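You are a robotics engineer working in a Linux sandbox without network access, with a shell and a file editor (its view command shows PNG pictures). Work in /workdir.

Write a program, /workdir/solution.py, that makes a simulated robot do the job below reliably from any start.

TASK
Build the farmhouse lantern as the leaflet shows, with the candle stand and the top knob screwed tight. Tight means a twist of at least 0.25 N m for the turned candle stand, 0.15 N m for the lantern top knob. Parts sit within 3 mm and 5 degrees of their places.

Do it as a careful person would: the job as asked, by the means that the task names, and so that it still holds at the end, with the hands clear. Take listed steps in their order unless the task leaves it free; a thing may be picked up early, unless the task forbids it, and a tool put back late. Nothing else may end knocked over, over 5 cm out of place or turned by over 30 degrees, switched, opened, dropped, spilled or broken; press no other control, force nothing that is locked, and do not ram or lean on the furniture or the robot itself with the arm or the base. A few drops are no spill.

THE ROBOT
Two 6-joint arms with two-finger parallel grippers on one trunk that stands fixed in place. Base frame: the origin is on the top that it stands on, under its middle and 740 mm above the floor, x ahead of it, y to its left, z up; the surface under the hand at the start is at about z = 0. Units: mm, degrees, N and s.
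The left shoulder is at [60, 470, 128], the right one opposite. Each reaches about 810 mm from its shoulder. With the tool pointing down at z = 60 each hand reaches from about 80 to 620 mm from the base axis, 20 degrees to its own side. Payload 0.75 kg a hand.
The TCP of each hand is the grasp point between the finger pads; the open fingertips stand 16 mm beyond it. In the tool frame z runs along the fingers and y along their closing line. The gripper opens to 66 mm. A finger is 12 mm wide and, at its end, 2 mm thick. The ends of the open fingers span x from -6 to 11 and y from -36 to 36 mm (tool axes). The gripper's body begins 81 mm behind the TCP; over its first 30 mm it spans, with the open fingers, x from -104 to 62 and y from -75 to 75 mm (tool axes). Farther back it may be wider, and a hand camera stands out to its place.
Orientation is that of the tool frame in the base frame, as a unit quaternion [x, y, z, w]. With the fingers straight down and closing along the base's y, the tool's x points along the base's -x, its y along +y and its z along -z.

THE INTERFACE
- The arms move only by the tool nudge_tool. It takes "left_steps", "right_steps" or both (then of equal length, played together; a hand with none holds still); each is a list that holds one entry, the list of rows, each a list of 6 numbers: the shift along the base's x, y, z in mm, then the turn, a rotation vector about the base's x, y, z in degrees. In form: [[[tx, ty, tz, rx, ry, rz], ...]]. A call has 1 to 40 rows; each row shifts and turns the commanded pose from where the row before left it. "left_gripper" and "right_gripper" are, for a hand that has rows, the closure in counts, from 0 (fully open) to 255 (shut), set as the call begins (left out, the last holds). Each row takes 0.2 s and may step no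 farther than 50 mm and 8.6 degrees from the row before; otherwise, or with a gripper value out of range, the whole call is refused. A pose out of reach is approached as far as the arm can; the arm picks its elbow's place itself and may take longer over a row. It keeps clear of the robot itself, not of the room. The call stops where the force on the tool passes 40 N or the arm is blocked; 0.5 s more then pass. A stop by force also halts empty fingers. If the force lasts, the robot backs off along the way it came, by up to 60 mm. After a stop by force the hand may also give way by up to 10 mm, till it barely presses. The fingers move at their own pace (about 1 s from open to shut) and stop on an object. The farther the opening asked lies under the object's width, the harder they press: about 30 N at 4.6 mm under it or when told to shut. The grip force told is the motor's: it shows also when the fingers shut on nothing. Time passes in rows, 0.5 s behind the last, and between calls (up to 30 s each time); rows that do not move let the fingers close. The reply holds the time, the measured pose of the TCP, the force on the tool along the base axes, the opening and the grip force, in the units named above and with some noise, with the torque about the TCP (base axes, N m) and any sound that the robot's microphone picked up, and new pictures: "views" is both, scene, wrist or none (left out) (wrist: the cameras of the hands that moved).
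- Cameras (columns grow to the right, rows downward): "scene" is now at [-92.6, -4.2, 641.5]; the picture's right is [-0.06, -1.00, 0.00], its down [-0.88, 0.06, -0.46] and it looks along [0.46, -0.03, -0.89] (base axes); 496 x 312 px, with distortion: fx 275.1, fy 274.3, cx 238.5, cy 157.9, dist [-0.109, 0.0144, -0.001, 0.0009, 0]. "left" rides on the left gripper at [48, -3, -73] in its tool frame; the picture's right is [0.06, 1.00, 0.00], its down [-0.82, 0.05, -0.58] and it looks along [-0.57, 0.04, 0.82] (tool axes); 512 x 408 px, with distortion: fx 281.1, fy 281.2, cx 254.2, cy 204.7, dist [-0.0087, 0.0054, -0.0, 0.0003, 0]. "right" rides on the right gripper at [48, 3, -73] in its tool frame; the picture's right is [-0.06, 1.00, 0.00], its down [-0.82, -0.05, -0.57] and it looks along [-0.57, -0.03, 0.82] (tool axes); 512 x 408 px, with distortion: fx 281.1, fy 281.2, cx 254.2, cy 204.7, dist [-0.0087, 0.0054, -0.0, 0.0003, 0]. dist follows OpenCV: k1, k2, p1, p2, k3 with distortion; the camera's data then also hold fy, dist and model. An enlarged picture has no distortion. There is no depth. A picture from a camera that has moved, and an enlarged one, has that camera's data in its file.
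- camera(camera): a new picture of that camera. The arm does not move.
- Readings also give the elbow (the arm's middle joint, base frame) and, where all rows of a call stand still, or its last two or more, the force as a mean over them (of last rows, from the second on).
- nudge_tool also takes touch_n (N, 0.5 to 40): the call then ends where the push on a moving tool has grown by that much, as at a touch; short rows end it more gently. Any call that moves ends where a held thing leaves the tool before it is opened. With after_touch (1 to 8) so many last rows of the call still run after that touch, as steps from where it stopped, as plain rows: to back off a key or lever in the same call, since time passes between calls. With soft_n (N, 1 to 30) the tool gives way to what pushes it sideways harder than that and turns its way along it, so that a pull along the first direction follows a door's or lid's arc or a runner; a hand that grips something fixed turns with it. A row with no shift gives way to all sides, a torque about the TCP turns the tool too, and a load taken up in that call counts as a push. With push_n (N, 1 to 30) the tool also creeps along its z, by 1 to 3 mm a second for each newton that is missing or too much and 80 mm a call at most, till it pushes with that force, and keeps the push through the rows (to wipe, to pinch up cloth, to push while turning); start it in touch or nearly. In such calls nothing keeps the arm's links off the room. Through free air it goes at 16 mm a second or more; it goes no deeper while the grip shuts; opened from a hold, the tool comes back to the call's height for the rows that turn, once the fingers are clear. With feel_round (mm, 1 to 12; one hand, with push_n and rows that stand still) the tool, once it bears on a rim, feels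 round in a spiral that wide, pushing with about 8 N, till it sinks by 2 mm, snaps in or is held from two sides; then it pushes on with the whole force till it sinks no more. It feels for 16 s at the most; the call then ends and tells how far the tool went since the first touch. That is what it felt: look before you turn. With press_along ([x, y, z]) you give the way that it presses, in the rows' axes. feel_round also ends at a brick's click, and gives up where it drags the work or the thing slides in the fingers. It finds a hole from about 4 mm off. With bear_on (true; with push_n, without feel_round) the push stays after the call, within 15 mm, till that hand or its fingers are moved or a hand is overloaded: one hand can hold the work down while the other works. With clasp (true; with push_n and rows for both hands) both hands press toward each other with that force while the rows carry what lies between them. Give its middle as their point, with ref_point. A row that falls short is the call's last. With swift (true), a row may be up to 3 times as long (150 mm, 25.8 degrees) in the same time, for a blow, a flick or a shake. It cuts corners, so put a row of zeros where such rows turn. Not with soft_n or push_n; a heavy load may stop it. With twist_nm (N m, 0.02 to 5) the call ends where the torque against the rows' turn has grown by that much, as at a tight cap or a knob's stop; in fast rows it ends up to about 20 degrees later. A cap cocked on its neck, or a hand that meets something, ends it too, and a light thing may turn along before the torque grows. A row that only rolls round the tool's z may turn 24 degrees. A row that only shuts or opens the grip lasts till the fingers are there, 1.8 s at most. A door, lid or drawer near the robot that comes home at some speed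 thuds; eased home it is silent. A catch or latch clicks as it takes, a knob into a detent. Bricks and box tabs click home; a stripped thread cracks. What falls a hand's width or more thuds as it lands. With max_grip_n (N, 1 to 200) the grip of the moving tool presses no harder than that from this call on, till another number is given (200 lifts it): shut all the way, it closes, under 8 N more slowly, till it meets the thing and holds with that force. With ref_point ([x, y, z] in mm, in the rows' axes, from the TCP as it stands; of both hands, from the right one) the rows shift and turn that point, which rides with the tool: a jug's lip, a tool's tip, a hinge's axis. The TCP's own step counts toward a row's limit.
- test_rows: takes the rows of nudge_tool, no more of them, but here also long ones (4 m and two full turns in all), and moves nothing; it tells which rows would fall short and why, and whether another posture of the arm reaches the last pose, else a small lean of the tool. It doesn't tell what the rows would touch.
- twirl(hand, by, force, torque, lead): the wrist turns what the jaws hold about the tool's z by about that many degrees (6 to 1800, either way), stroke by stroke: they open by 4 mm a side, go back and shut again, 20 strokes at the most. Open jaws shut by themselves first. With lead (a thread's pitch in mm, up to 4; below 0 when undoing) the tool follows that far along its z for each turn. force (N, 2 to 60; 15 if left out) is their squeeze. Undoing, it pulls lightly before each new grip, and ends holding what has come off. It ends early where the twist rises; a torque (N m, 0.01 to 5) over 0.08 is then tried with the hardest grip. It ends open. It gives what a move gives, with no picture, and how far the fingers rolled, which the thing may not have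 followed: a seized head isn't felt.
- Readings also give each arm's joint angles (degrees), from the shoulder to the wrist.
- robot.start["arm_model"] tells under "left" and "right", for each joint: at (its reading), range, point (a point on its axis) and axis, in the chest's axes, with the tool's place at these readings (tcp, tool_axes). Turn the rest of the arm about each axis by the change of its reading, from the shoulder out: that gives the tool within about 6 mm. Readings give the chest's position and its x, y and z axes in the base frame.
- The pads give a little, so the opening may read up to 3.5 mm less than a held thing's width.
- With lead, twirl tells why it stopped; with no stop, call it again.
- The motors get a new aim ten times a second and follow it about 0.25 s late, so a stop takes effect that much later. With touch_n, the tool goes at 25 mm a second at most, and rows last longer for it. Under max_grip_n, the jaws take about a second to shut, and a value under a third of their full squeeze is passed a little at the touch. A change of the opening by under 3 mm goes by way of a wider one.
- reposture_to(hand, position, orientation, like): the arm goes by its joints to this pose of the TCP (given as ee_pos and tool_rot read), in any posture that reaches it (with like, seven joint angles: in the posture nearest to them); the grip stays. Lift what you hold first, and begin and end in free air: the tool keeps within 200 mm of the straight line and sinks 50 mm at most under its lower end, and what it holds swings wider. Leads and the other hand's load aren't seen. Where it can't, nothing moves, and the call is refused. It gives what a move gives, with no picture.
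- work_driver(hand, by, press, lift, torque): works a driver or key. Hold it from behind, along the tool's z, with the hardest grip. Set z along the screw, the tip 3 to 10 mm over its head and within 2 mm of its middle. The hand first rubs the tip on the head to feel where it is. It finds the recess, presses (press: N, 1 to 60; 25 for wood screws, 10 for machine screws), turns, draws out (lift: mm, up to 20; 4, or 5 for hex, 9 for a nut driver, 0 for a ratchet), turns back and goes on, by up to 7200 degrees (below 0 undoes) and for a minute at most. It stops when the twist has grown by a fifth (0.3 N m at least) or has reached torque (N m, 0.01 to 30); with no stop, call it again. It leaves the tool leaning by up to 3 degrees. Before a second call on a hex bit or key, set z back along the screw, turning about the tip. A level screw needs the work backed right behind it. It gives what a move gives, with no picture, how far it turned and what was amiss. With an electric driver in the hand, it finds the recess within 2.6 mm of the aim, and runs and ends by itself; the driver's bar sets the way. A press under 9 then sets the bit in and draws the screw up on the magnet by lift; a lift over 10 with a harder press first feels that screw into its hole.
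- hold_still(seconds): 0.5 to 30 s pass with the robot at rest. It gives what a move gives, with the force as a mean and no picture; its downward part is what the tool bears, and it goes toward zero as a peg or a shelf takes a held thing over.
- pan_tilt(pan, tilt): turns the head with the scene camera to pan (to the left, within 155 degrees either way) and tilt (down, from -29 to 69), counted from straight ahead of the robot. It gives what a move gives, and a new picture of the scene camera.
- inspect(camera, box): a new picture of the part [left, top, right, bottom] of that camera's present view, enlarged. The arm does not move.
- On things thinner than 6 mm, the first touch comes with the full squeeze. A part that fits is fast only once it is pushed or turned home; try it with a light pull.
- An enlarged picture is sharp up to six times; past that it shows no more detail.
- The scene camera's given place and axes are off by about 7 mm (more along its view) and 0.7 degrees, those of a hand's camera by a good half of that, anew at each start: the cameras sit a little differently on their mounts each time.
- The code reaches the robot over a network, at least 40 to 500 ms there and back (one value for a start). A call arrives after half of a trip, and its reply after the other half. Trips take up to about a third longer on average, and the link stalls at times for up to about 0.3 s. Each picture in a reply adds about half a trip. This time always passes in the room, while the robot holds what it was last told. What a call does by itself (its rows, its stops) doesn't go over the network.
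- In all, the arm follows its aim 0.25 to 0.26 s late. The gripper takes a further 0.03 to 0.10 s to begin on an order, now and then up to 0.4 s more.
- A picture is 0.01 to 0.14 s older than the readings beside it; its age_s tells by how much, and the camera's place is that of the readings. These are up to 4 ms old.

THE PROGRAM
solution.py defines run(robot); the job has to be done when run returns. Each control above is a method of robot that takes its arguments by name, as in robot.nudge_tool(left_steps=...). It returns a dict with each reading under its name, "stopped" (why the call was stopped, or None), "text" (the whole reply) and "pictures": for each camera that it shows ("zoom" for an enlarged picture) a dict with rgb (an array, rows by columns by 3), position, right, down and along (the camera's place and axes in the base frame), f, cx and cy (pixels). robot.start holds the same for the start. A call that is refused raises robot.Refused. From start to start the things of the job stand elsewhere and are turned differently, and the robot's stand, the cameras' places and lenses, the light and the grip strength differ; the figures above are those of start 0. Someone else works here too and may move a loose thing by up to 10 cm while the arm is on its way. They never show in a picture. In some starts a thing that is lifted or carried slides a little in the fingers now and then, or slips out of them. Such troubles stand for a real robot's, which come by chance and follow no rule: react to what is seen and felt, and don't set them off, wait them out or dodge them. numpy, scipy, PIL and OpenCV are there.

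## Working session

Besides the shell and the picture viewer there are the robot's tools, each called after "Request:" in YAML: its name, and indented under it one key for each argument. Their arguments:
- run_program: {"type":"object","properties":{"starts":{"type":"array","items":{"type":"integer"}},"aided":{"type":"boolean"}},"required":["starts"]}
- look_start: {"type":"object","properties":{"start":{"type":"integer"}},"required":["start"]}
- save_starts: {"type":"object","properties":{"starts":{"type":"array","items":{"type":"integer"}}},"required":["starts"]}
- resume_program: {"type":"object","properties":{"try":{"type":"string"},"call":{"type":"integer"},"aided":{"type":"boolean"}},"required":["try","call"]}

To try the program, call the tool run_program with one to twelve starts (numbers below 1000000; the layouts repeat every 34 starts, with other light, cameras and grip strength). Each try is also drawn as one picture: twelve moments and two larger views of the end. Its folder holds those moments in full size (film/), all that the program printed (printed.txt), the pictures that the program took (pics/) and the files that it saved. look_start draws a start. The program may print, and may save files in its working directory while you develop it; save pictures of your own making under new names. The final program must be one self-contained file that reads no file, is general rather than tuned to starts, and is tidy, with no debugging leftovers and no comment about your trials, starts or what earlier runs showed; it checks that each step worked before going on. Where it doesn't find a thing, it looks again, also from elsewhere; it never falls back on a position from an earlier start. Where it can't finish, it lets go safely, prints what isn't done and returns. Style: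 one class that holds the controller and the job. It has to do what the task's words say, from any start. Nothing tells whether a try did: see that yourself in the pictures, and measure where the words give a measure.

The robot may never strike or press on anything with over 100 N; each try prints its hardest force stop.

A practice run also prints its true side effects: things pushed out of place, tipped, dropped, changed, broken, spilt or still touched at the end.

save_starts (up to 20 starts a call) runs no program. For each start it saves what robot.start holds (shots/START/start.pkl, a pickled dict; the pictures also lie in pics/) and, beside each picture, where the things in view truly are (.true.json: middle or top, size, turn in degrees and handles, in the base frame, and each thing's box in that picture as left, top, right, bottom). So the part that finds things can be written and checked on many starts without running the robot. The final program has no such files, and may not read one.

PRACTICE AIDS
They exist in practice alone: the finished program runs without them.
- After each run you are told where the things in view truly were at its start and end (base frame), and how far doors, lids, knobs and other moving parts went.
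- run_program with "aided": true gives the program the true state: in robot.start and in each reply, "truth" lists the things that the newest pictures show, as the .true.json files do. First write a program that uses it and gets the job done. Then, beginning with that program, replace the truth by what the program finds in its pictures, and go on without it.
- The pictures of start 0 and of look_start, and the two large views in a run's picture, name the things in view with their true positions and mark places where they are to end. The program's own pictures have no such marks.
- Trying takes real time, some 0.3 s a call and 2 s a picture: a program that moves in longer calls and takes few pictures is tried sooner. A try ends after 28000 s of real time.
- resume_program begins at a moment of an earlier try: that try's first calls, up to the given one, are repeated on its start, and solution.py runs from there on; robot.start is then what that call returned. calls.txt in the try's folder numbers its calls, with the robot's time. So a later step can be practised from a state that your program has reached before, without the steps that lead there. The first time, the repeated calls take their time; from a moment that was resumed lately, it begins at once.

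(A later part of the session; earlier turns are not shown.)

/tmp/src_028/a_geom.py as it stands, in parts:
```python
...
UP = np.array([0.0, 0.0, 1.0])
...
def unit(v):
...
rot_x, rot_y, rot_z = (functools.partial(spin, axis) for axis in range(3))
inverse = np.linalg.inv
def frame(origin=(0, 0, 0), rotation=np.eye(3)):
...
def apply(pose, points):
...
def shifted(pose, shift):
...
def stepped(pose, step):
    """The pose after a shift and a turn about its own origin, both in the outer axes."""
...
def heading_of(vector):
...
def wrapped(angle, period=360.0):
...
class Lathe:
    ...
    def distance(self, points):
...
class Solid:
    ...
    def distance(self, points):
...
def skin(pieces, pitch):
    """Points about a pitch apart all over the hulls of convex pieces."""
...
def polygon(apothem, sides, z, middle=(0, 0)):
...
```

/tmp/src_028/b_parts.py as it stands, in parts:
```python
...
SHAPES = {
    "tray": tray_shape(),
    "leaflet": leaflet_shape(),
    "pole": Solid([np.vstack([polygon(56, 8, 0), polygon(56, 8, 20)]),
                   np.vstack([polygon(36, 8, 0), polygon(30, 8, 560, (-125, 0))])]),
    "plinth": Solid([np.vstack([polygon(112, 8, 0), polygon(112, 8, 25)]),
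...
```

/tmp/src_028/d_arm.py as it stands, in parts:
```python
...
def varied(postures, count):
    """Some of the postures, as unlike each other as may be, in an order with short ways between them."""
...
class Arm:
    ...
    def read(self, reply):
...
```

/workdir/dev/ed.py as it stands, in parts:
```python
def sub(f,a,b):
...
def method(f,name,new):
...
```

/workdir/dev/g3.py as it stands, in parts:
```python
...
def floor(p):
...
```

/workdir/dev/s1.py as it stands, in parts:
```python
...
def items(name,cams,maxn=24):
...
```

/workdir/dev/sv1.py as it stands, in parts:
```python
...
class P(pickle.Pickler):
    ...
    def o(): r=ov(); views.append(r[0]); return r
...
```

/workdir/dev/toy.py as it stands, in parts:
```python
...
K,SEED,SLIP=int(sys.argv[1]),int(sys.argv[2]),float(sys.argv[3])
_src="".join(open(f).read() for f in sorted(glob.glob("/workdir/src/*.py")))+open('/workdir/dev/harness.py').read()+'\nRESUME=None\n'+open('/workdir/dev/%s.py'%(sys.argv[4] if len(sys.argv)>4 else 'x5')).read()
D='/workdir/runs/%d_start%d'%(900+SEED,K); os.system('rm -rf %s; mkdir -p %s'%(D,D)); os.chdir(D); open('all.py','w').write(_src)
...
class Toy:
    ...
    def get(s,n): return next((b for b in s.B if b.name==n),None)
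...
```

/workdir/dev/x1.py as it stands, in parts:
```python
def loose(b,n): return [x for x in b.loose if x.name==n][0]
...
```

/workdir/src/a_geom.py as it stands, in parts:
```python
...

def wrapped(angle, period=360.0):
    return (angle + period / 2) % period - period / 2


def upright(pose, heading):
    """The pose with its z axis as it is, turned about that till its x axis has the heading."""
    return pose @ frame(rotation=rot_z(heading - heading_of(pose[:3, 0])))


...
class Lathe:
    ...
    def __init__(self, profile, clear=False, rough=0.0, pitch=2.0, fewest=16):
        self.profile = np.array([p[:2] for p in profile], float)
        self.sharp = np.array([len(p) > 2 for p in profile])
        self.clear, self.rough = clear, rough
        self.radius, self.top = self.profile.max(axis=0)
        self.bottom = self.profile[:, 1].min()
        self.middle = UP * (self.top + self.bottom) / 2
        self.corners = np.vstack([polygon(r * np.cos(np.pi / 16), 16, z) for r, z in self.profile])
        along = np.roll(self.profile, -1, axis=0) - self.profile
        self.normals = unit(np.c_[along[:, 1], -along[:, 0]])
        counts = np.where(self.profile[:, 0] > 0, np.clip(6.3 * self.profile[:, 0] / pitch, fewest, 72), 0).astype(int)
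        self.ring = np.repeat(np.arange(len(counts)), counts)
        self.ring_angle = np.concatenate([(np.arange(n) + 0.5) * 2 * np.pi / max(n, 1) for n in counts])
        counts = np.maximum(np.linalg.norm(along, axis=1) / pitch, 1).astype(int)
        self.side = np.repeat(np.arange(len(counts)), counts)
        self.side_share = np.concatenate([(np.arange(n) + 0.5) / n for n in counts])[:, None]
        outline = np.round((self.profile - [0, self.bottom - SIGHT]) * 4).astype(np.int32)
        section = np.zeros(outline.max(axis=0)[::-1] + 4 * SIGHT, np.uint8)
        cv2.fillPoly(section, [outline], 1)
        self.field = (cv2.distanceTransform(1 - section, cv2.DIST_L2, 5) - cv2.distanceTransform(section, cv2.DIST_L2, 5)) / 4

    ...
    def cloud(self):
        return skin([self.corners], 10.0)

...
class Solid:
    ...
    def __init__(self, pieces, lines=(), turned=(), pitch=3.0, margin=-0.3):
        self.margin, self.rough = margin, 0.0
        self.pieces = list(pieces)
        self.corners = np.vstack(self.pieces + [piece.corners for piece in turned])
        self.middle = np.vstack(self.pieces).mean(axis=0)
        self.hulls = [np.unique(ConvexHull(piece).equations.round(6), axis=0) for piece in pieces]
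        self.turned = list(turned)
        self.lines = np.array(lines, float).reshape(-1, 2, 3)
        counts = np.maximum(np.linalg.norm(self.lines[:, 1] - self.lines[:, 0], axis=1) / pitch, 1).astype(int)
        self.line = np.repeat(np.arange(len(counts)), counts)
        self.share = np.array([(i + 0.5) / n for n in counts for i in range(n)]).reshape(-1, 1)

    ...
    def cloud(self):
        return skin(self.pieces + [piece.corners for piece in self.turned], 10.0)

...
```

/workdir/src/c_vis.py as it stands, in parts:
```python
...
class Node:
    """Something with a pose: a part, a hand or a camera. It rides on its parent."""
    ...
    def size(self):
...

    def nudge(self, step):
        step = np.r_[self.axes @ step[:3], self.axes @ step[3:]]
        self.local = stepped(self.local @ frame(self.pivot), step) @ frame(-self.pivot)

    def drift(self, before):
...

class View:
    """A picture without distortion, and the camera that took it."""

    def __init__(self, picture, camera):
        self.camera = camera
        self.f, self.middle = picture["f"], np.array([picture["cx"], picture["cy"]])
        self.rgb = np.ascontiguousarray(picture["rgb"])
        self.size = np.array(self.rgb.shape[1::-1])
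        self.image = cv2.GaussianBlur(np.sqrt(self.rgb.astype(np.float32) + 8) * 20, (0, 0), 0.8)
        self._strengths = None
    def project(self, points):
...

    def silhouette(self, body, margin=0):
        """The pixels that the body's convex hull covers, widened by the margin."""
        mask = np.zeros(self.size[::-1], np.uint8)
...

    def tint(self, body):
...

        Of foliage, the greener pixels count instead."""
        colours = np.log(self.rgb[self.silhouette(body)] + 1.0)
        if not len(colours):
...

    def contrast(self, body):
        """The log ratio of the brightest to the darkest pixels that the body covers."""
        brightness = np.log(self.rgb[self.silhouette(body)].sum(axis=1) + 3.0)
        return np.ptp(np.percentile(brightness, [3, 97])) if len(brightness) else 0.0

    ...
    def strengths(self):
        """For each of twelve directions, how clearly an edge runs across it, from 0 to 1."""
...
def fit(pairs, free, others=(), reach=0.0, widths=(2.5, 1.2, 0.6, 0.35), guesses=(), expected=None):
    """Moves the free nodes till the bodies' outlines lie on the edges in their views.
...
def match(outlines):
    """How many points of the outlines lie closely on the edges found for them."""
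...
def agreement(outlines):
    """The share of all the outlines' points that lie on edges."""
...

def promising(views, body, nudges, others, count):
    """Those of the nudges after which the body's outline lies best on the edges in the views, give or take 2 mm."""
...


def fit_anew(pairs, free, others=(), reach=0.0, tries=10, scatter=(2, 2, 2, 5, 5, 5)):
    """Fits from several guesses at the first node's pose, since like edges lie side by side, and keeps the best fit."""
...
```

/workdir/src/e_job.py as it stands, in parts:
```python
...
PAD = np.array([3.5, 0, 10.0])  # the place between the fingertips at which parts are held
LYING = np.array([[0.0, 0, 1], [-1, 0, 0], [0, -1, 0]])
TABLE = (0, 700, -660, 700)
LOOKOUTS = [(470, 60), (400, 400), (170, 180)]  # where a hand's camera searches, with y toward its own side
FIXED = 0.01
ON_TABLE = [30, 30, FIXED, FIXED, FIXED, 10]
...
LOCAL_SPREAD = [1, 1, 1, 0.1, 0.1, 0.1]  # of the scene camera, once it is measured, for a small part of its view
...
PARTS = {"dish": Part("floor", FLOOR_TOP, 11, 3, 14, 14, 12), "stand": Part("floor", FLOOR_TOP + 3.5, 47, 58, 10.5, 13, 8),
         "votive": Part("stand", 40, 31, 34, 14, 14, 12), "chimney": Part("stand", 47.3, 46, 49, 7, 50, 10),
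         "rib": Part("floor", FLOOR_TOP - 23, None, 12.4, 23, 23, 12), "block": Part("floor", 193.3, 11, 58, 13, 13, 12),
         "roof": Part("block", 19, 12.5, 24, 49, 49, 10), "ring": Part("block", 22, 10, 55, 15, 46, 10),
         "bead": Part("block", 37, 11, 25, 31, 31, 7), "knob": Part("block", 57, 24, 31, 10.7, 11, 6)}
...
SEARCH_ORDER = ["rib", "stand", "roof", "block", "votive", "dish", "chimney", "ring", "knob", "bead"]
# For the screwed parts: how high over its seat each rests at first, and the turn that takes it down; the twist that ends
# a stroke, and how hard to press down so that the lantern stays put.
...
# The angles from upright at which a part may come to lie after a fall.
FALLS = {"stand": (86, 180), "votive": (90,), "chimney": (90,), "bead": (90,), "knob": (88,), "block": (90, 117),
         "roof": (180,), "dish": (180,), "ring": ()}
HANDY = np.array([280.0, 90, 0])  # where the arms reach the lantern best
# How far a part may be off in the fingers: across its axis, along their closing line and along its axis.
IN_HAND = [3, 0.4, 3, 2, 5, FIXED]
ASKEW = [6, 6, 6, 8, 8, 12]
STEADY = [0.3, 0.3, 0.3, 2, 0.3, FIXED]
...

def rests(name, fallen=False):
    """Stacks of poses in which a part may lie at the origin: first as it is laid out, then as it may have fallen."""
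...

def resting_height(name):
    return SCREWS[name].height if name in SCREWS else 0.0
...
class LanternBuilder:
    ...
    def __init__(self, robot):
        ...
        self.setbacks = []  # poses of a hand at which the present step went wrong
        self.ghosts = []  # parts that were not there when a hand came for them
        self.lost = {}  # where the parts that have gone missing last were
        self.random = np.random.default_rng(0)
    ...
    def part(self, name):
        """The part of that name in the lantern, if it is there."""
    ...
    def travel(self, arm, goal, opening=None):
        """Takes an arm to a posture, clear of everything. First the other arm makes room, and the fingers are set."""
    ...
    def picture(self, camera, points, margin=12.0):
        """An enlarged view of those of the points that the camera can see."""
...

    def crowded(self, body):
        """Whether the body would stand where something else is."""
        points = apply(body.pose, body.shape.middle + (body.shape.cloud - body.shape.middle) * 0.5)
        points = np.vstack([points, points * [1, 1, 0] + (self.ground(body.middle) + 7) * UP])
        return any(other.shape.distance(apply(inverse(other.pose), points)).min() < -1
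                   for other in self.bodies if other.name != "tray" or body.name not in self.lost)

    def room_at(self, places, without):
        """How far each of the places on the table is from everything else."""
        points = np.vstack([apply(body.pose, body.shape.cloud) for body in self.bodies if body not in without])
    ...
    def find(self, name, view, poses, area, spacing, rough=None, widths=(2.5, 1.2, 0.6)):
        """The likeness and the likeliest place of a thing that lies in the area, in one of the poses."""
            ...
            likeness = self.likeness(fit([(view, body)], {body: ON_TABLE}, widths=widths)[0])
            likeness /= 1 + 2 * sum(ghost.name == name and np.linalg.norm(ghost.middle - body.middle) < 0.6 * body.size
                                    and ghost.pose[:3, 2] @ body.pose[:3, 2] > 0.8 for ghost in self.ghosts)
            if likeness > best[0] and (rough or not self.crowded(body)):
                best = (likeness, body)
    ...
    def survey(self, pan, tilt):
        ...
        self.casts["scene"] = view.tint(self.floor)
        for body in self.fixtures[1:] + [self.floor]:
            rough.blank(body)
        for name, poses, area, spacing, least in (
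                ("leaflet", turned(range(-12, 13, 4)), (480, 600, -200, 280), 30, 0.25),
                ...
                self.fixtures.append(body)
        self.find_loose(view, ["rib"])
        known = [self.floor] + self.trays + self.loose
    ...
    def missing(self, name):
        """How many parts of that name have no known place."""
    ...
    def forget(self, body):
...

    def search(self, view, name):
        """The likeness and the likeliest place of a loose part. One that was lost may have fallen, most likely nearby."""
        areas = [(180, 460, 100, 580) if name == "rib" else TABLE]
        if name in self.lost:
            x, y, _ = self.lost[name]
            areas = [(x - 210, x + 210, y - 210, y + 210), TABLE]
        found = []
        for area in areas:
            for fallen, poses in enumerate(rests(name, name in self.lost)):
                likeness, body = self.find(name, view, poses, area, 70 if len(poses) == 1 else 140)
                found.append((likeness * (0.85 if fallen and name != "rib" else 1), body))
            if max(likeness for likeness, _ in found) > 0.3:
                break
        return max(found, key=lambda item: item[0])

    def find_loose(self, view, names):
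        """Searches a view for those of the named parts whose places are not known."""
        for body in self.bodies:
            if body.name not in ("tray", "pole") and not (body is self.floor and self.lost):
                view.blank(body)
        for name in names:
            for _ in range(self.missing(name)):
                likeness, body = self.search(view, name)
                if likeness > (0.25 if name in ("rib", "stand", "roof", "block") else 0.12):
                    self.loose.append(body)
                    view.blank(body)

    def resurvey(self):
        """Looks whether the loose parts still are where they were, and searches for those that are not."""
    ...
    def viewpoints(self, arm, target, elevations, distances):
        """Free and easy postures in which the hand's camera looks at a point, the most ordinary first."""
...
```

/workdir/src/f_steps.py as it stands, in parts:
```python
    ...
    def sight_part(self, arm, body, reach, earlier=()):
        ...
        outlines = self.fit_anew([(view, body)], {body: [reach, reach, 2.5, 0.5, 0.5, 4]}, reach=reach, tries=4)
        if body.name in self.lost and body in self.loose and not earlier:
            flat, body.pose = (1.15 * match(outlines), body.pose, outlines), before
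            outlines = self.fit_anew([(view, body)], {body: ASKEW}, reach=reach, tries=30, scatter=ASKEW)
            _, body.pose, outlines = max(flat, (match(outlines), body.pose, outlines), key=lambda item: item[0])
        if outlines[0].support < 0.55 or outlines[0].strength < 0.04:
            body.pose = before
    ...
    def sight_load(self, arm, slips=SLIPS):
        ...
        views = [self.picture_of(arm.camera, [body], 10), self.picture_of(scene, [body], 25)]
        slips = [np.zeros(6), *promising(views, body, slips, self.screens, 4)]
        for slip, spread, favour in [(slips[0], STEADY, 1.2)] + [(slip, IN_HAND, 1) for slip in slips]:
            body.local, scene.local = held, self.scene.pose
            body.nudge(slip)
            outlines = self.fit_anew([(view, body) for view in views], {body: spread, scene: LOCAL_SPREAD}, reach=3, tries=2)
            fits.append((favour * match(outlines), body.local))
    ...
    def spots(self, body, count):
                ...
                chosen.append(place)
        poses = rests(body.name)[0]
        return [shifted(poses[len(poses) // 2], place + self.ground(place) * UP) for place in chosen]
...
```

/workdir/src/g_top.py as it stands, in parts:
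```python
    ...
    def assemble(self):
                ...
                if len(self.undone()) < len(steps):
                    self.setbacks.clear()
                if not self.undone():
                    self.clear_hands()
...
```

```bash
cd /workdir && cp -r src /tmp/src_pre029 && cat > /tmp/e1.py <<'E'
import sys; sys.path.insert(0,'/workdir/dev')
from ed import *
# geometry
sub('a','''def wrapped(angle, period=360.0):
    return (angle + period / 2) % period - period / 2


def upright(pose, heading):
    """The pose with its z axis as it is, turned about that till its x axis has the heading."""
    return pose @ frame(rotation=rot_z(heading - heading_of(pose[:3, 0])))
''','''def attitudes(headings, leans, rolls=(0,)):
    """Axes for each way of combining the heading and the lean of the third with a roll about it."""
    heading, lean, roll = np.array(list(itertools.product(headings, leans, rolls)), float).T
    return rot_z(heading) @ rot_y(lean) @ rot_z(roll)
''')
sub('a','''        self.corners = np.vstack([polygon(r * np.cos(np.pi / 16), 16, z) for r, z in self.profile])
''','''        self.corners = np.vstack([polygon(r * np.cos(np.pi / 16), 16, z) for r, z in self.profile])
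        self.pieces = [self.corners]
''')
sub('a','''        return skin([self.corners], 10.0)''','''        return skin(self.pieces, 10.0)''')
sub('a','''        self.pieces = list(pieces)
        self.corners = np.vstack(self.pieces + [piece.corners for piece in turned])
        self.middle = np.vstack(self.pieces).mean(axis=0)
''','''        self.pieces = pieces + [piece.corners for piece in turned]
        self.corners, self.middle = np.vstack(self.pieces), np.vstack(pieces).mean(axis=0)
''')
sub('a','''        return skin(self.pieces + [piece.corners for piece in self.turned], 10.0)''','''        return skin(self.pieces, 10.0)''')
# seeing
sub('c','''    def nudge(self, step):
        step = np.r_[self.axes @ step[:3], self.axes @ step[3:]]
        self.local = stepped(self.local @ frame(self.pivot), step) @ frame(-self.pivot)
''','''    def nudged(self, step):
        step = np.r_[self.axes @ step[:3], self.axes @ step[3:]]
        return stepped(self.local @ frame(self.pivot), step) @ frame(-self.pivot)

    def nudge(self, step):
        self.local = self.nudged(step)
''')
method('c','silhouette','''
    def colours(self, body):
        """The colours of the pixels that the body's convex hull covers."""
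        mask = np.zeros(self.size[::-1], np.uint8)
        cv2.fillConvexPoly(mask, hull_of(self.project(apply(body.pose, body.shape.corners))[0]), 1)
        return self.rgb[mask > 0]
''')
sub('c','np.log(self.rgb[self.silhouette(body)] + 1.0)','np.log(self.colours(body) + 1.0)')
sub('c','np.log(self.rgb[self.silhouette(body)].sum(axis=1) + 3.0)','np.log(self.colours(body).sum(axis=1) + 3.0)')
method('c','blank','''
    def blank(self, bodies):
        """Takes the edges that these bodies account for out of further searches."""
        mask = np.zeros(self.size[::-1], np.uint8)
        for pixels, depths in (self.project(apply(body.pose, piece)) for body in bodies for piece in body.shape.pieces):
            if depths.min() > 10:
                cv2.fillConvexPoly(mask, hull_of(pixels), 1)
                cv2.polylines(mask, [hull_of(pixels)], True, 1, int(np.clip(4 * self.f / depths.mean(), 4, 24)))
        for strength in self.strengths():
            strength[mask > 0] = 0
''')
sub('c','''class View:
''','''def hull_of(pixels):
    return cv2.convexHull(np.round(pixels).astype(np.int32))


class View:
''')
s=open('/workdir/src/c_vis.py').read(); i=s.index('def promising'); j=s.index('def fit_anew')
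s=s[:i]+'''def promising(views, body, poses, others, reach, count):
    """Those of the body's poses on its parent in which its outline lies best on the edges, give or take reach (mm)."""
    before, scores = body.local, np.zeros(len(poses))
    for index, body.local in enumerate(poses):
        for outline in (Outline(view, body, others) for view in views):
            if len(outline.points) > 15:
                span = int(np.clip(reach * np.median(outline.scale), 2, 60))
                scores[index] += outline.scores((-span, -span), (span, span)).max() * np.sqrt(len(outline.points))
    body.local = before
    return [poses[index] for index in np.argsort(-scores)[:count]]


'''+s[j:]
open('/workdir/src/c_vis.py','w').write(s)
sub('f','''        slips = [np.zeros(6), *promising(views, body, slips, self.screens, 4)]
        for slip, spread, favour in [(slips[0], STEADY, 1.2)] + [(slip, IN_HAND, 1) for slip in slips]:
            body.local, scene.local = held, self.scene.pose
            body.nudge(slip)
''','''        slipped = promising(views, body, [body.nudged(slip) for slip in slips], self.screens, 2, 4)
        for pose, spread, favour in [(held, STEADY, 1.2)] + [(pose, IN_HAND, 1) for pose in (held, *slipped)]:
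            body.local, scene.local = pose, self.scene.pose
''')
sub('f','''        if body.name in self.lost and body in self.loose and not earlier:
            flat, body.pose = (1.15 * match(outlines), body.pose, outlines), before
            outlines = self.fit_anew([(view, body)], {body: ASKEW}, reach=reach, tries=30, scatter=ASKEW)
            _, body.pose, outlines = max(flat, (match(outlines), body.pose, outlines), key=lambda item: item[0])
''','')
sub('f','poses = rests(body.name)[0]','poses = rests(body.name)')
# job
sub('e','''LYING = np.array([[0.0, 0, 1], [-1, 0, 0], [0, -1, 0]])
TABLE = (0, 700, -660, 700)
LOOKOUTS = [(470, 60), (400, 400), (170, 180)]  # where a hand's camera searches, with y toward its own side
''','''TABLE = (0, 700, -660, 700)
LOOKOUTS = np.array([[x, y * side, 0.0] for side in (1, -1) for x, y in ((470, 60), (400, 400), (170, 180))])
''')
sub('e','''FALLS = {"stand": (86, 180), "votive": (90,), "chimney": (90,), "bead": (90,), "knob": (88,), "block": (90, 117),
         "roof": (180,), "dish": (180,), "ring": ()}
''','''FALLS = {"stand": (86,), "votive": (90,), "chimney": (90,), "bead": (90,), "knob": (88,), "block": (90, 117)}
REVERSIBLE = ("chimney", "ring", "bead")
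''')
sub('e','ASKEW = [6, 6, 6, 8, 8, 12]','ASKEW = [15, 15, 15, 12, 12, 12]')
s=open('/workdir/src/e_job.py').read(); i=s.index('def rests('); j=s.index('def resting_height')
s=s[:i]+'''def laid(name, axes):
    """The poses in which a part with these axes touches the ground, with its middle over the origin."""
    shape = SHAPES[name]
    return frame(np.c_[-axes[:, :2] @ shape.middle, -(axes[:, 2] @ shape.corners.T).min(axis=1)], axes)


def rests(name):
    """The poses in which a part is laid out."""
    if name == "rib":
        return laid(name, attitudes(range(-12, 13, 2), [90], [-90]))
    return laid(name, attitudes(np.arange(0, 90, 7.5) if name == "block" else [0], [0]))


def falls(name):
    """The poses in which a part may lie flat after a fall."""
    if name == "rib":
        return laid(name, attitudes(range(0, 360, 4), [90], [-90, 90]))
    return laid(name, attitudes(range(0, 360, 12), FALLS[name])) if name in FALLS else rests(name)


def tumbles(body):
    """The poses in which a fallen part may lie on other things, about where it seems to be."""
    if body.name == "rib":
        chord = rot_y(-16)
        headings = heading_of(body.pose[:3, :3] @ chord[:, 2]) + np.array([-7, 0, 7, 173, 180, 187])
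        axes = attitudes(headings, [80, 90, 100], range(0, 360, 15)) @ chord.T
    else:
        axes = attitudes(range(0, 360, 20), range(12, 120, 17), range(0, 90, 30 if body.name == "block" else 90))
    return frame(body.middle, axes) @ frame(-body.shape.middle)


'''+s[j:]
open('/workdir/src/e_job.py','w').write(s)
sub('e','''        self.ghosts = []  # parts that were not there when a hand came for them
''','''        self.hunches = []  # loose parts that need a closer look
        self.ghosts = []  # parts that were not there when a hand came for them
''')
method('e','crowded','''
    def crowded(self, body):
        """Whether the body would stand where something else is. One that was lost may have fallen on low things."""
        points = apply(body.pose, body.shape.middle + (body.shape.cloud - body.shape.middle) * 0.5)
        points = np.vstack([points, points * [1, 1, 0] + (self.ground(body.middle) + 7) * UP])
        low = self.trays + [self.floor] + [other for other in self.loose if other.name == "rib"]
        return any(other.shape.distance(apply(inverse(other.pose), points)).min() < -1
                   for other in self.bodies if other not in low or body.name not in self.lost)
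''')
sub('e','''            likeness /= 1 + 2 * sum(ghost.name == name and np.linalg.norm(ghost.middle - body.middle) < 0.6 * body.size
                                    and ghost.pose[:3, 2] @ body.pose[:3, 2] > 0.8 for ghost in self.ghosts)
''','''            likeness /= 1 + sum(ghost.name == name and np.linalg.norm(ghost.middle - body.middle) < min(body.size, 25)
                                for ghost in self.ghosts)
''')
sub('e','''        for body in self.fixtures[1:] + [self.floor]:
            rough.blank(body)
''','''        rough.blank(self.bodies)
''')
method('e','search','''
    def search(self, view, name):
        """The likeness and the likeliest place of a loose part. One that was lost may have fallen, most likely nearby."""
        if name not in self.lost:
            return self.find(name, view, rests(name), RIB_AREA if name == "rib" else TABLE, 140 if name == "rib" else 70)
        x, y, _ = self.lost[name]
        best = self.find(name, view, rests(name), TABLE, 140 if name == "rib" else 70)
        for area in [(x - 210, x + 210, y - 210, y + 210)] + [TABLE] * (name in FALLS):
            if best[0] < 0.33:
                likeness, body = self.find(name, view, falls(name), area, 140)
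                best = max(best, (0.85 * likeness, body), key=lambda item: item[0])
        return best

    def sift(self, view, sought=None):
        """The view without the edges of the known things. A part that was lost may lie on the lantern's floor."""
        view.blank([body for body in self.screens if body is not sought and not (body is self.floor and self.lost)])
        return view
''')
sub('e','''TABLE = (0, 700, -660, 700)
''','''TABLE, RIB_AREA = (0, 700, -660, 700), (180, 460, 100, 580)
''')
method('e','find_loose','''
    def find_loose(self, view, names):
        """Searches a view for those of the named parts whose places are not known."""
        self.sift(view)
        for name in names:
            for _ in range(self.missing(name)):
                likeness, body = self.search(view, name)
                if likeness > 0.08:
                    self.loose.append(body)
                    view.blank([body])
                    if likeness < SURE.get(name, 0.17) or name in self.lost or view.camera.name != "scene":
                        self.hunches.append(body)
''')
sub('e','''# For the screwed parts''','''SURE = dict.fromkeys(("rib", "stand", "roof", "block"), 0.3)  # the likeness that leaves no doubt of the plainer parts
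# For the screwed parts''')
method('e','scout','''
    def close_views(self, place, radius, count):
        """Yields views of what lies round a place, from the nearer of the hands that can look there."""
        for arm in sorted(self.arms, key=lambda arm: np.linalg.norm(arm.shoulder - place)):
            arm.bias = np.zeros(6)
            postures = self.viewpoints(arm, place, (45, 60, 75), (radius + 110, radius + 150))
            if len(postures):
                break
        for joints in varied(np.roll(postures, -self.random.integers(len(postures) // 3 + 1), axis=0), count):
            self.travel(arm, joints, 66)
            view = self.picture(arm.camera, place[None], 1.2 * radius)
            view.camera = Node(arm.name, arm.camera.pose)
            yield view

    def scrutinise(self, body):
        """Looks at a loose part from close by, finds how it lies, and tells whether it is there at all."""
        views = [self.sift(view, body) for view in self.close_views(body.middle, body.size + 20, 3)]
        if not views:
            return True
        ground, fits = body.middle * [1, 1, 0] + self.ground(body.middle) * UP, []
        kinds = [(shifted(rests(body.name), ground), ON_TABLE, 1.2)]
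        if body.name in self.lost:
            kinds += [(shifted(falls(body.name), ground), ON_TABLE, 1.15), (tumbles(body), ASKEW, 1)]
        cameras = {view.camera: view.camera.pose for view in views}
        for poses, spread, favour in kinds:
            if body.name in REVERSIBLE:
                poses = poses[poses[:, :3, 2] @ (2 * UP + unit(views[0].camera.place - ground)) > 0]
            for body.pose in promising(views, body, poses, self.bodies, 15, 5):
                for camera, camera.pose in cameras.items():
                    pass
                free = {body: spread, **dict.fromkeys(cameras, LOCAL_SPREAD)}
                outlines = fit([(view, body) for view in views], free, self.bodies, reach=15)
                worth = favour * agreement(outlines) * sum(o.strength * np.sqrt(len(o.points)) for o in outlines)
                fits.append((worth, body.pose, agreement(outlines), np.mean([self.likeness(o) for o in outlines])))
        _, body.pose, share, likeness = max(fits, key=lambda item: item[0])
        return share > 0.6 and likeness > 0.09

    def confirm(self):
        """Gives up those of the doubtful finds that a closer look does not bear out."""
        while self.hunches:
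            body = self.hunches.pop(0)
            if body in self.loose and not self.scrutinise(body):
                self.forget(body)
                self.ghosts.append(body)

    def scout(self):
        """Makes sure of doubtful finds, and searches with the hands' cameras for the parts that are still missing."""
        self.confirm()
        for place in [*(place * [1, 1, 0] for name, place in self.lost.items() if self.missing(name)), *LOOKOUTS]:
            for view in self.close_views(place, 220, any(map(self.missing, PARTS))):
                self.find_loose(view, SEARCH_ORDER)
            self.confirm()
''')
sub('g','''                    self.setbacks.clear()
''','''                    self.setbacks, self.ghosts = [], []
''')
E
python3 /tmp/e1.py && grep -n 'wrapped\|upright(\|LYING\|silhouette\|rests(' src/*.py dev/*.py | grep -v '^dev/\(s\|p\|c\|t\)[0-9]' | cut -c1-170; cat dev/lib.py | head -60; sed -n 1,54p dev/toy.py | cut -c1-220; sed -n 80,140p dev/toy.py | cut -c1-220
```

```text
src/e_job.py:88:def rests(name):
src/e_job.py:99:    return laid(name, attitudes(range(0, 360, 12), FALLS[name])) if name in FALLS else rests(name)
src/e_job.py:472:            return self.find(name, view, rests(name), RIB_AREA if name == "rib" else TABLE, 140 if name == "rib" else 70)
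src/e_job.py:474:        best = self.find(name, view, rests(name), TABLE, 140 if name == "rib" else 70)
src/e_job.py:529:        kinds = [(shifted(rests(body.name), ground), ON_TABLE, 1.2)]
src/f_steps.py:308:        poses = rests(body.name)
dev/d3.py:3:LYING=np.array([[0,0,1],[-1,0,0],[0,-1,0.]])
dev/d3.py:26:    out=rank('rib',v,frame([0,0,12],rot_z(np.arange(-10,11,2))@LYING),(120,360,100,580),120,6)
dev/d4.py:2:LYING=np.array([[0,0,1],[-1,0,0],[0,-1,0.]])
dev/d4.py:6:        R=rot_z(o['yaw']+90)@LYING; return frame(c*[1,1,0]+[0,0,12]-R@[-28.5,0,100],R)
dev/d4.py:23:    white=np.median(np.vstack([v.rgb[v.silhouette(b,-3)] for b in B if b.name=='rib']).astype(float),axis=0)
dev/d4.py:24:    white=np.percentile(np.vstack([v.rgb[v.silhouette(b)] for b in B if b.name=='rib']).astype(float),85,axis=0)
dev/d4.py:25:    for b in B: COL.setdefault(b.name,[]).append(np.median(v.rgb[v.silhouette(b)],axis=0)/white)
dev/sv5.py:3:    g=np.log(v.rgb[v.silhouette(body)].sum(axis=1)+3.); return np.ptp(np.percentile(g,[3,97]))
dev/toy.py:12:        R=rot_z(o['yaw']+90)@LYING; return frame(c*[1,1,0]+[0,0,12]-R@[-28.5,0,100],R)
dev/toy.py:67:            R=rests(b.name,True); R=[r for r in R if lean_of(r[0])<170]; R=R[s.rng.integers(len(R))]; p=R[s.rng.integers(len(R))]
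dev/toy.py:74:            p=min(np.concatenate([turned(range(0,360,2))@r[0] for r in rests(b.name,True)]),key=lambda p:np.abs(p[:3,:3]-b.pose[:3,:3]).sum())
import os
os.environ["OMP_NUM_THREADS"]=os.environ["OPENBLAS_NUM_THREADS"]="1"
import glob,pickle,sys
exec(compile("".join(open(_f).read() for _f in sorted(glob.glob("/workdir/src/*.py"))),"/workdir/dev/all.py","exec"))
from mont import mont
np.set_printoptions(precision=2,suppress=True,linewidth=170)
def campose(p): 
    R=np.c_[p['right'],p['down'],p['along']]; u,s,v=np.linalg.svd(R); return frame(p['position'],u@v)
def load(run,start='*'):
    return pickle.load(open(glob.glob(f'/workdir/runs/{run:03d}_start{start}/log.pkl')[0],'rb'))
def tagged(log,tag):
    return [r for n,t,k,r in log if t==tag and r['pictures']][0]
def mkview(r,cam=None):
    p=list(r['pictures'].values())[0]; return View(p,cam or Node('cam',campose(p)))
def draw(view,outs,k=1,gam=1):
    im=cv2.resize(view.rgb,None,fx=k,fy=k,interpolation=cv2.INTER_CUBIC)
    if gam!=1: im=(255*(im/255.)**gam).astype(np.uint8)
    for o in outs:
        if o.view is not view or not len(o.points): continue
        px=view.project(apply(o.body.pose,o.points))[0]
        w=o.misses(.5)[1] if o.found is not None else np.ones(len(px))
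        for (u,v),ww in zip((px+.5)*k-.5,w): cv2.circle(im,(int(u*16),int(v*16)),14,(0,255,0) if ww>.3 else (255,0,0),-1,cv2.LINE_AA,4)
    return im
def shapefit(make,p0,sig,items,rounds=(1.5,1,.6,.4,.3,.3),verbose=True):
    "items: (view, body, free). Refits the shape's parameters along with the poses."
    p0=np.array(p0,float); p=p0.copy(); sig=np.broadcast_to(np.array(sig,float),p.shape); act=np.flatnonzero(sig>0)
    def edges_like(ref,shape,eye):
        def cp(a,b):
            for k in('ring','ring_angle','side','side_share','line','share'):
                if hasattr(a,k): setattr(b,k,getattr(a,k))
            for x,y in zip(getattr(a,'turned',[]),getattr(b,'turned',[])): cp(x,y)
        cp(ref,shape); return shape.edges(eye)[0]
    for w in rounds:
        sh=make(p); alts=[make(p+np.eye(len(p))[j]*.02) for j in act]; outs=[]
        n=len(act)+6*len(items); A=np.zeros((n,n)); b=np.zeros(n)
        A[range(len(act)),range(len(act))]=1/sig[act]**2; b[:len(act)]=-(p-p0)[act]/sig[act]**2
        for i,(v,body,fr) in enumerate(items):
            body.shape=sh; o=fit([(v,body)],{body:fr},widths=(w,))[0]; o=Outline(v,body); o.search(2*w); outs.append(o)
            m,wt=o.misses(w); P,ways=o.gradients(); eye=apply(inverse(body.pose),v.camera.place); J=np.zeros((len(m),n))
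            for j,a in enumerate(alts): J[:,j]=((edges_like(sh,a,eye)[o.index]-o.points)@body.pose[:3,:3].T*ways).sum(1)/.02
            s=len(act)+6*i; J[:,s:s+6]=np.c_[ways,np.radians(np.cross(P-body.place,ways))]
            wt=wt/(.15**2+(.5/o.scale)**2)*.3; A+=(J.T*wt)@J; b+=J.T@(wt*m); A[range(s,s+6),range(s,s+6)]+=1/np.array(fr,float)**2
        d=np.linalg.solve(A,b); p[act]+=d[:len(act)]
        for i,(v,body,fr) in enumerate(items): body.pose=stepped(body.pose,d[len(act)+6*i:][:6])
    sd=np.zeros(len(p)); sd[act]=np.sqrt(np.diag(np.linalg.inv(A)))[:len(act)]
    outs=[]
    for v,body,fr in items: body.shape=make(p); outs+=fit([(v,body)],{body:fr},widths=(.35,))
    if verbose: print(p,'\n sd',sd,'\n support',[round(o.support,2) for o in outs])
    return p,outs
def undist(p):
    if 'dist' not in p: return p
    K=np.array([[p['f'],0,p['cx']],[0,p['fy'],p['cy']],[0,0,1]]); K2=K.copy(); K2[1,1]=p['f']
    q=dict(p); q['rgb']=cv2.undistort(p['rgb'],K,np.array(p['dist']),None,K2); return q
def toolpose(r,h): return frame(r[h+'_ee_pos'],Rotation.from_quat(r[h+'_tool_rot']).as_matrix())
def mount(r,h): return inverse(toolpose(r,h))@campose(r['pictures'][h])
class Lines:
    def __init__(s,sh): s.edges=sh.edges
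    def hides(s,P,e): return np.zeros(len(P),bool)
def rundir(run): return glob.glob('/workdir/runs/%03d_start%s'%(int(str(run).split('_')[0]),(str(run).split('_')+['*'])[1]))[0]
class Log(dict):
"toy world: python3 toy.py LAYOUT SEED SLIP [devmain]; output in runs/9NN_startLAYOUT"
import os,sys,json,glob,pickle
os.environ["OMP_NUM_THREADS"]=os.environ["OPENBLAS_NUM_THREADS"]="1"
K,SEED,SLIP=int(sys.argv[1]),int(sys.argv[2]),float(sys.argv[3])
_src="".join(open(f).read() for f in sorted(glob.glob("/workdir/src/*.py")))+open('/workdir/dev/harness.py').read()+'\nRESUME=None\n'+open('/workdir/dev/%s.py'%(sys.argv[4] if len(sys.argv)>4 else 'x5')).read()
D='/workdir/runs/%d_start%d'%(900+SEED,K); os.system('rm -rf %s; mkdir -p %s'%(D,D)); os.chdir(D); open('all.py','w').write(_src)
exec(compile(_src,D+'/all.py','exec'))
cv2.setNumThreads(1)
def truepose(name,o):
    c=np.array(o['centre'])
    if name=='rib':
        R=rot_z(o['yaw']+90)@LYING; return frame(c*[1,1,0]+[0,0,12]-R@[-28.5,0,100],R)
    if name=='leaflet': return frame(c*[1,1,0]+rot_z(o['yaw']+90)@[-96,0,0],rot_z(o['yaw']+90))
    return frame([c[0],c[1],o['foot_top_z'][0]],rot_z(o['yaw']+(90 if name=='tray' else 0)))
@functools.lru_cache(None)
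def faces(sh):
    Q=[]
    if isinstance(sh,Lathe):
        a=np.linspace(0,2*np.pi,37); P=np.array([np.c_[r*np.cos(a),r*np.sin(a),0*a+z] for r,z in sh.profile])
        for i in range(len(P)):
            j=(i+1)%len(P)
            if sh.profile[i,0]+sh.profile[j,0]>0:
                for k in range(36):
                    m=a[k]+np.pi/36; nr,nz=sh.normals[i]; Q.append((np.array([P[i,k],P[i,k+1],P[j,k+1],P[j,k]]),[nr*np.cos(m),nr*np.sin(m),nz]))
        return np.array([q for q,n in Q]),np.array([n for q,n in Q])
    for p in sh.pieces:
        h=ConvexHull(p)
        for t,e in zip(h.simplices,h.equations): Q.append((p[t[[0,1,2,2]]],e[:3]))
    q,n=np.array([q for q,n in Q]),np.array([n for q,n in Q])
    for t in sh.turned: q,n=np.vstack([q,faces(t)[0]]),np.vstack([n,faces(t)[1]])
    return q,n
def colour(name):
    if name in TINTS: a,b,l=np.array(TINTS[name][:3])+[.25,.25,np.log(105)]; return np.exp(np.array([a,0,-b])-(a-b)/3+l)
    return {'floor':np.exp(np.array([.25,0,-.25]))*105,'tray':np.array([60,70,90.]),'leaflet':np.array([230,230,230.])}.get(name,np.array([25,25,25.]))
class Toy:
    class Refused(Exception): pass
    def __init__(s):
        s.start=st=pickle.load(open(f'/workdir/shots/{K}/start.pkl','rb')); s.rng=np.random.default_rng(SEED); T={}; s.t=0
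        for f in glob.glob(f'/workdir/shots/{K}/pics/*.true.json'):
            J=json.load(open(f)); J=J if isinstance(J,list) else J.get('things',J)
            for o in J: T[(o['name'],round(o['centre'][1]/20))]=o
        s.B=[Node(_NAMES[o['name']],truepose(_NAMES[o['name']],o),SHAPES[_NAMES[o['name']]]) for o in T.values()]
        s.floor=s.get('floor'); s.arms=[Arm(n,st) for n in('left','right')]; s.wound=collections.Counter(); s.turning=None
        for a in s.arms: a.errors=a.errors+s.rng.normal(size=15)*Arm.ERROR_SPREAD*np.r_[[.6]*6,[.3]*6,0,0,0]; a.cmd=a.links(a.joints)[2]; a.held=None; s.setarm(a)
        s.scene=Node('scene',camera_pose(st['pictures']['scene']))
        print('missing in layout',[n for n in PARTS if sum(b.name==n for b in s.B)<STEPS.count(n)])
    def get(s,n): return next((b for b in s.B if b.name==n),None)
    def setarm(s,a,play=True):
        j=a.reading_for(a.cmd)
        if np.isfinite(j).all(): a.joints=np.clip(a.joints,j-a.PLAY,j+a.PLAY) if play else j
        a.hand.pose=a.pose_at(a.joints); a.hand.shape=hand_shape(round(a.opening))
    def seat(s,b):
        P=PARTS[b.name]; sup=s.get(P.support)
        if sup is None or (sup is not s.floor and sup.parent is None): return None
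        inv={v:k for k,v in _NAMES.items()}
        r['truth']=[{'name':inv[b.name],'centre':apply(b.pose,(b.shape.corners.min(0)+b.shape.corners.max(0))/2).round().tolist(),'yaw':round(heading_of(b.pose[:3,0])),'tilt':round(lean_of(b.pose))} for b in s.B]
        return r
    def nudge_tool(s,twist_nm=None,touch_n=None,**k):
        stopped=None
        for a in s.arms:
            if a.name+'_steps' not in k: continue
            rows=np.array(k[a.name+'_steps'][0]); assert 0<len(rows)<=40 and np.isfinite(rows).all()
            if 0: pass
            if np.linalg.norm(rows[:,:3],axis=1).max()>50 or np.linalg.norm(rows[:,3:],axis=1).max()>8.6: raise s.Refused('long row')
            g=k.get(a.name+'_gripper')
            if g is not None:
                w=(255-g)*66/255
                if a.held and w>a.opening: s.letgo(a)
                if not a.held:
                    if g==255:
                        line=apply(a.hand.pose,PAD+np.linspace(-.5,.5,67)[:,None]*[0,a.opening,0]); c=[((b.shape.distance(apply(inverse(b.pose),line))<1.5)*(1+np.abs(np.arange(67)-33))).max() for b in s.B if b.name in PA
                        if max(c):
                            b=a.held=[b for b in s.B if b.name in PARTS][np.argmax(c)]; w=PARTS[b.name].width-1.5
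                            if b.name in SCREWS and b.parent: s.turning=b
                            else: b.attach(a.hand)
                    a.opening=w
            for row in rows:
                before=a.hand.pose; a.cmd=stepped(a.cmd,row); s.setarm(a); b=a.held
                if b and s.turning:
                    d=-step_between(before,a.hand.pose)[5]; free=min(d,SCREWS[b.name].turn-s.wound[b.name]); s.wound[b.name]+=free
                    b.local=frame((PARTS[b.name].seat+s.rest(b))*UP)
                    if d>free+.5:
                        if twist_nm: stopped='the twist grew'; break
                        s.floor.pose=s.floor.pose@frame(rotation=rot_z(free-d))
                        if b.name=='stand': s.floor.pose=frame(apply(a.hand.pose@inverse(before),s.floor.place)*[1,1,0],s.floor.pose[:3,:3])
                elif b:
                    st=s.seat(b)
                    if st and st[2][2,3]<s.rest(b):
                        keep=a.cmd; a.cmd=shifted(a.links(a.joints)[2],(s.rest(b)-st[2][2,3])*UP); s.setarm(a,False); a.cmd=keep
                    elif s.rng.random()<SLIP*np.linalg.norm(row[:3])/500: s.letgo(a,True); a.opening=0; stopped='the held thing left the tool'; break
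                P=apply(a.hand.pose,a.hand.shape.cloud)
                for o in s.B:
                    if o is not a.held and np.linalg.norm(o.middle-a.hand.place)<o.size+250:
                        d=o.shape.distance(apply(inverse(o.pose),P)).min()
                        if d<-4.2 and s.t>getattr(s,'last',0): s.last=s.t; TAP.say('   TOY HIT',a.name,o.name,round(d,1))
            if stopped: a.cmd=a.links(a.joints)[2]
        s.t+=.5+.2*len(rows)
        return s.reply(stopped)
    def pan_tilt(s,pan,tilt):
        s.scene.pose=frame([-86.8,0,647],rot_z(pan)@rot_y(tilt)@np.array([[0,0,1],[-1,0,0],[0,-1,0.]])); p=s.scene.pose
        return s.reply(None,{'scene':{**s.start['pictures']['scene'],'position':p[:3,3]+[3,-2,6],'right':p[:3,0],'down':p[:3,1],'along':p[:3,2]}})
    def inspect(s,camera,box):
        w=s.start['pictures'][camera]; cam=s.scene if camera=='scene' else s.arms[camera=='right'].camera; H,W=w['rgb'].shape[:2]; s.t+=.4
        c=cv2.undistortPoints(np.array(box,float).reshape(2,1,2),lens(w['f'],w['cx'],w['cy']),np.array(w['dist'],float)).reshape(2,2)
        f=W/(c[1,0]-c[0,0]); cx,cy=-c[0]*f; im=np.full((2*H,2*W,3),(120,125,120),np.uint8); E=inverse(cam.pose); items=[]
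        for b in s.B+[a.hand for a in s.arms]:
            M=E@b.pose; m=apply(M,b.shape.middle)
            if m[2]>b.size+20 and (np.abs(m[:2]/m[2]*f+[cx-W/2,cy-H/2])>[W/2,H/2]+b.size*1.6*f/(m[2]-b.size)).any(): continue
            if getattr(b.shape,'clear',0):
                p,t,v=b.shape.edges(apply(inverse(b.pose),cam.place)); q=apply(M,np.stack([p[v]-2*t[v],p[v]+2*t[v]],1)); ok=q[...,2].min(1)>15; q=q[ok]
                items+=[(d,px,(200,205,205)) for d,px in zip(np.linalg.norm(q.mean(1),axis=1),q[...,:2]/q[...,2:]*f)]; continue
            q,n=faces(b.shape); sh=.62+.38*(n@b.pose[:3,:3].T)@unit([-.45,.3,.85]); q=apply(M,q); n=n@M[:3,:3].T; ok=((q[:,0]*n).sum(1)<0)&(q[...,2].min(1)>8)
            if b.name=='rib' and s.seat(b): ok&=apply(cam.pose,q)[...,2].max(1)>34
            d=np.linalg.norm(q.mean(1),axis=1)+{'leaflet':3000,'tray':2000}.get(b.name,0)+(1000*(np.arange(len(q))<28) if b.name=='floor' else 0)
            items+=list(zip(d[ok],q[ok][...,:2]/q[ok][...,2:]*f,np.clip(sh[ok,None]*colour(b.name),0,255).tolist()))
```

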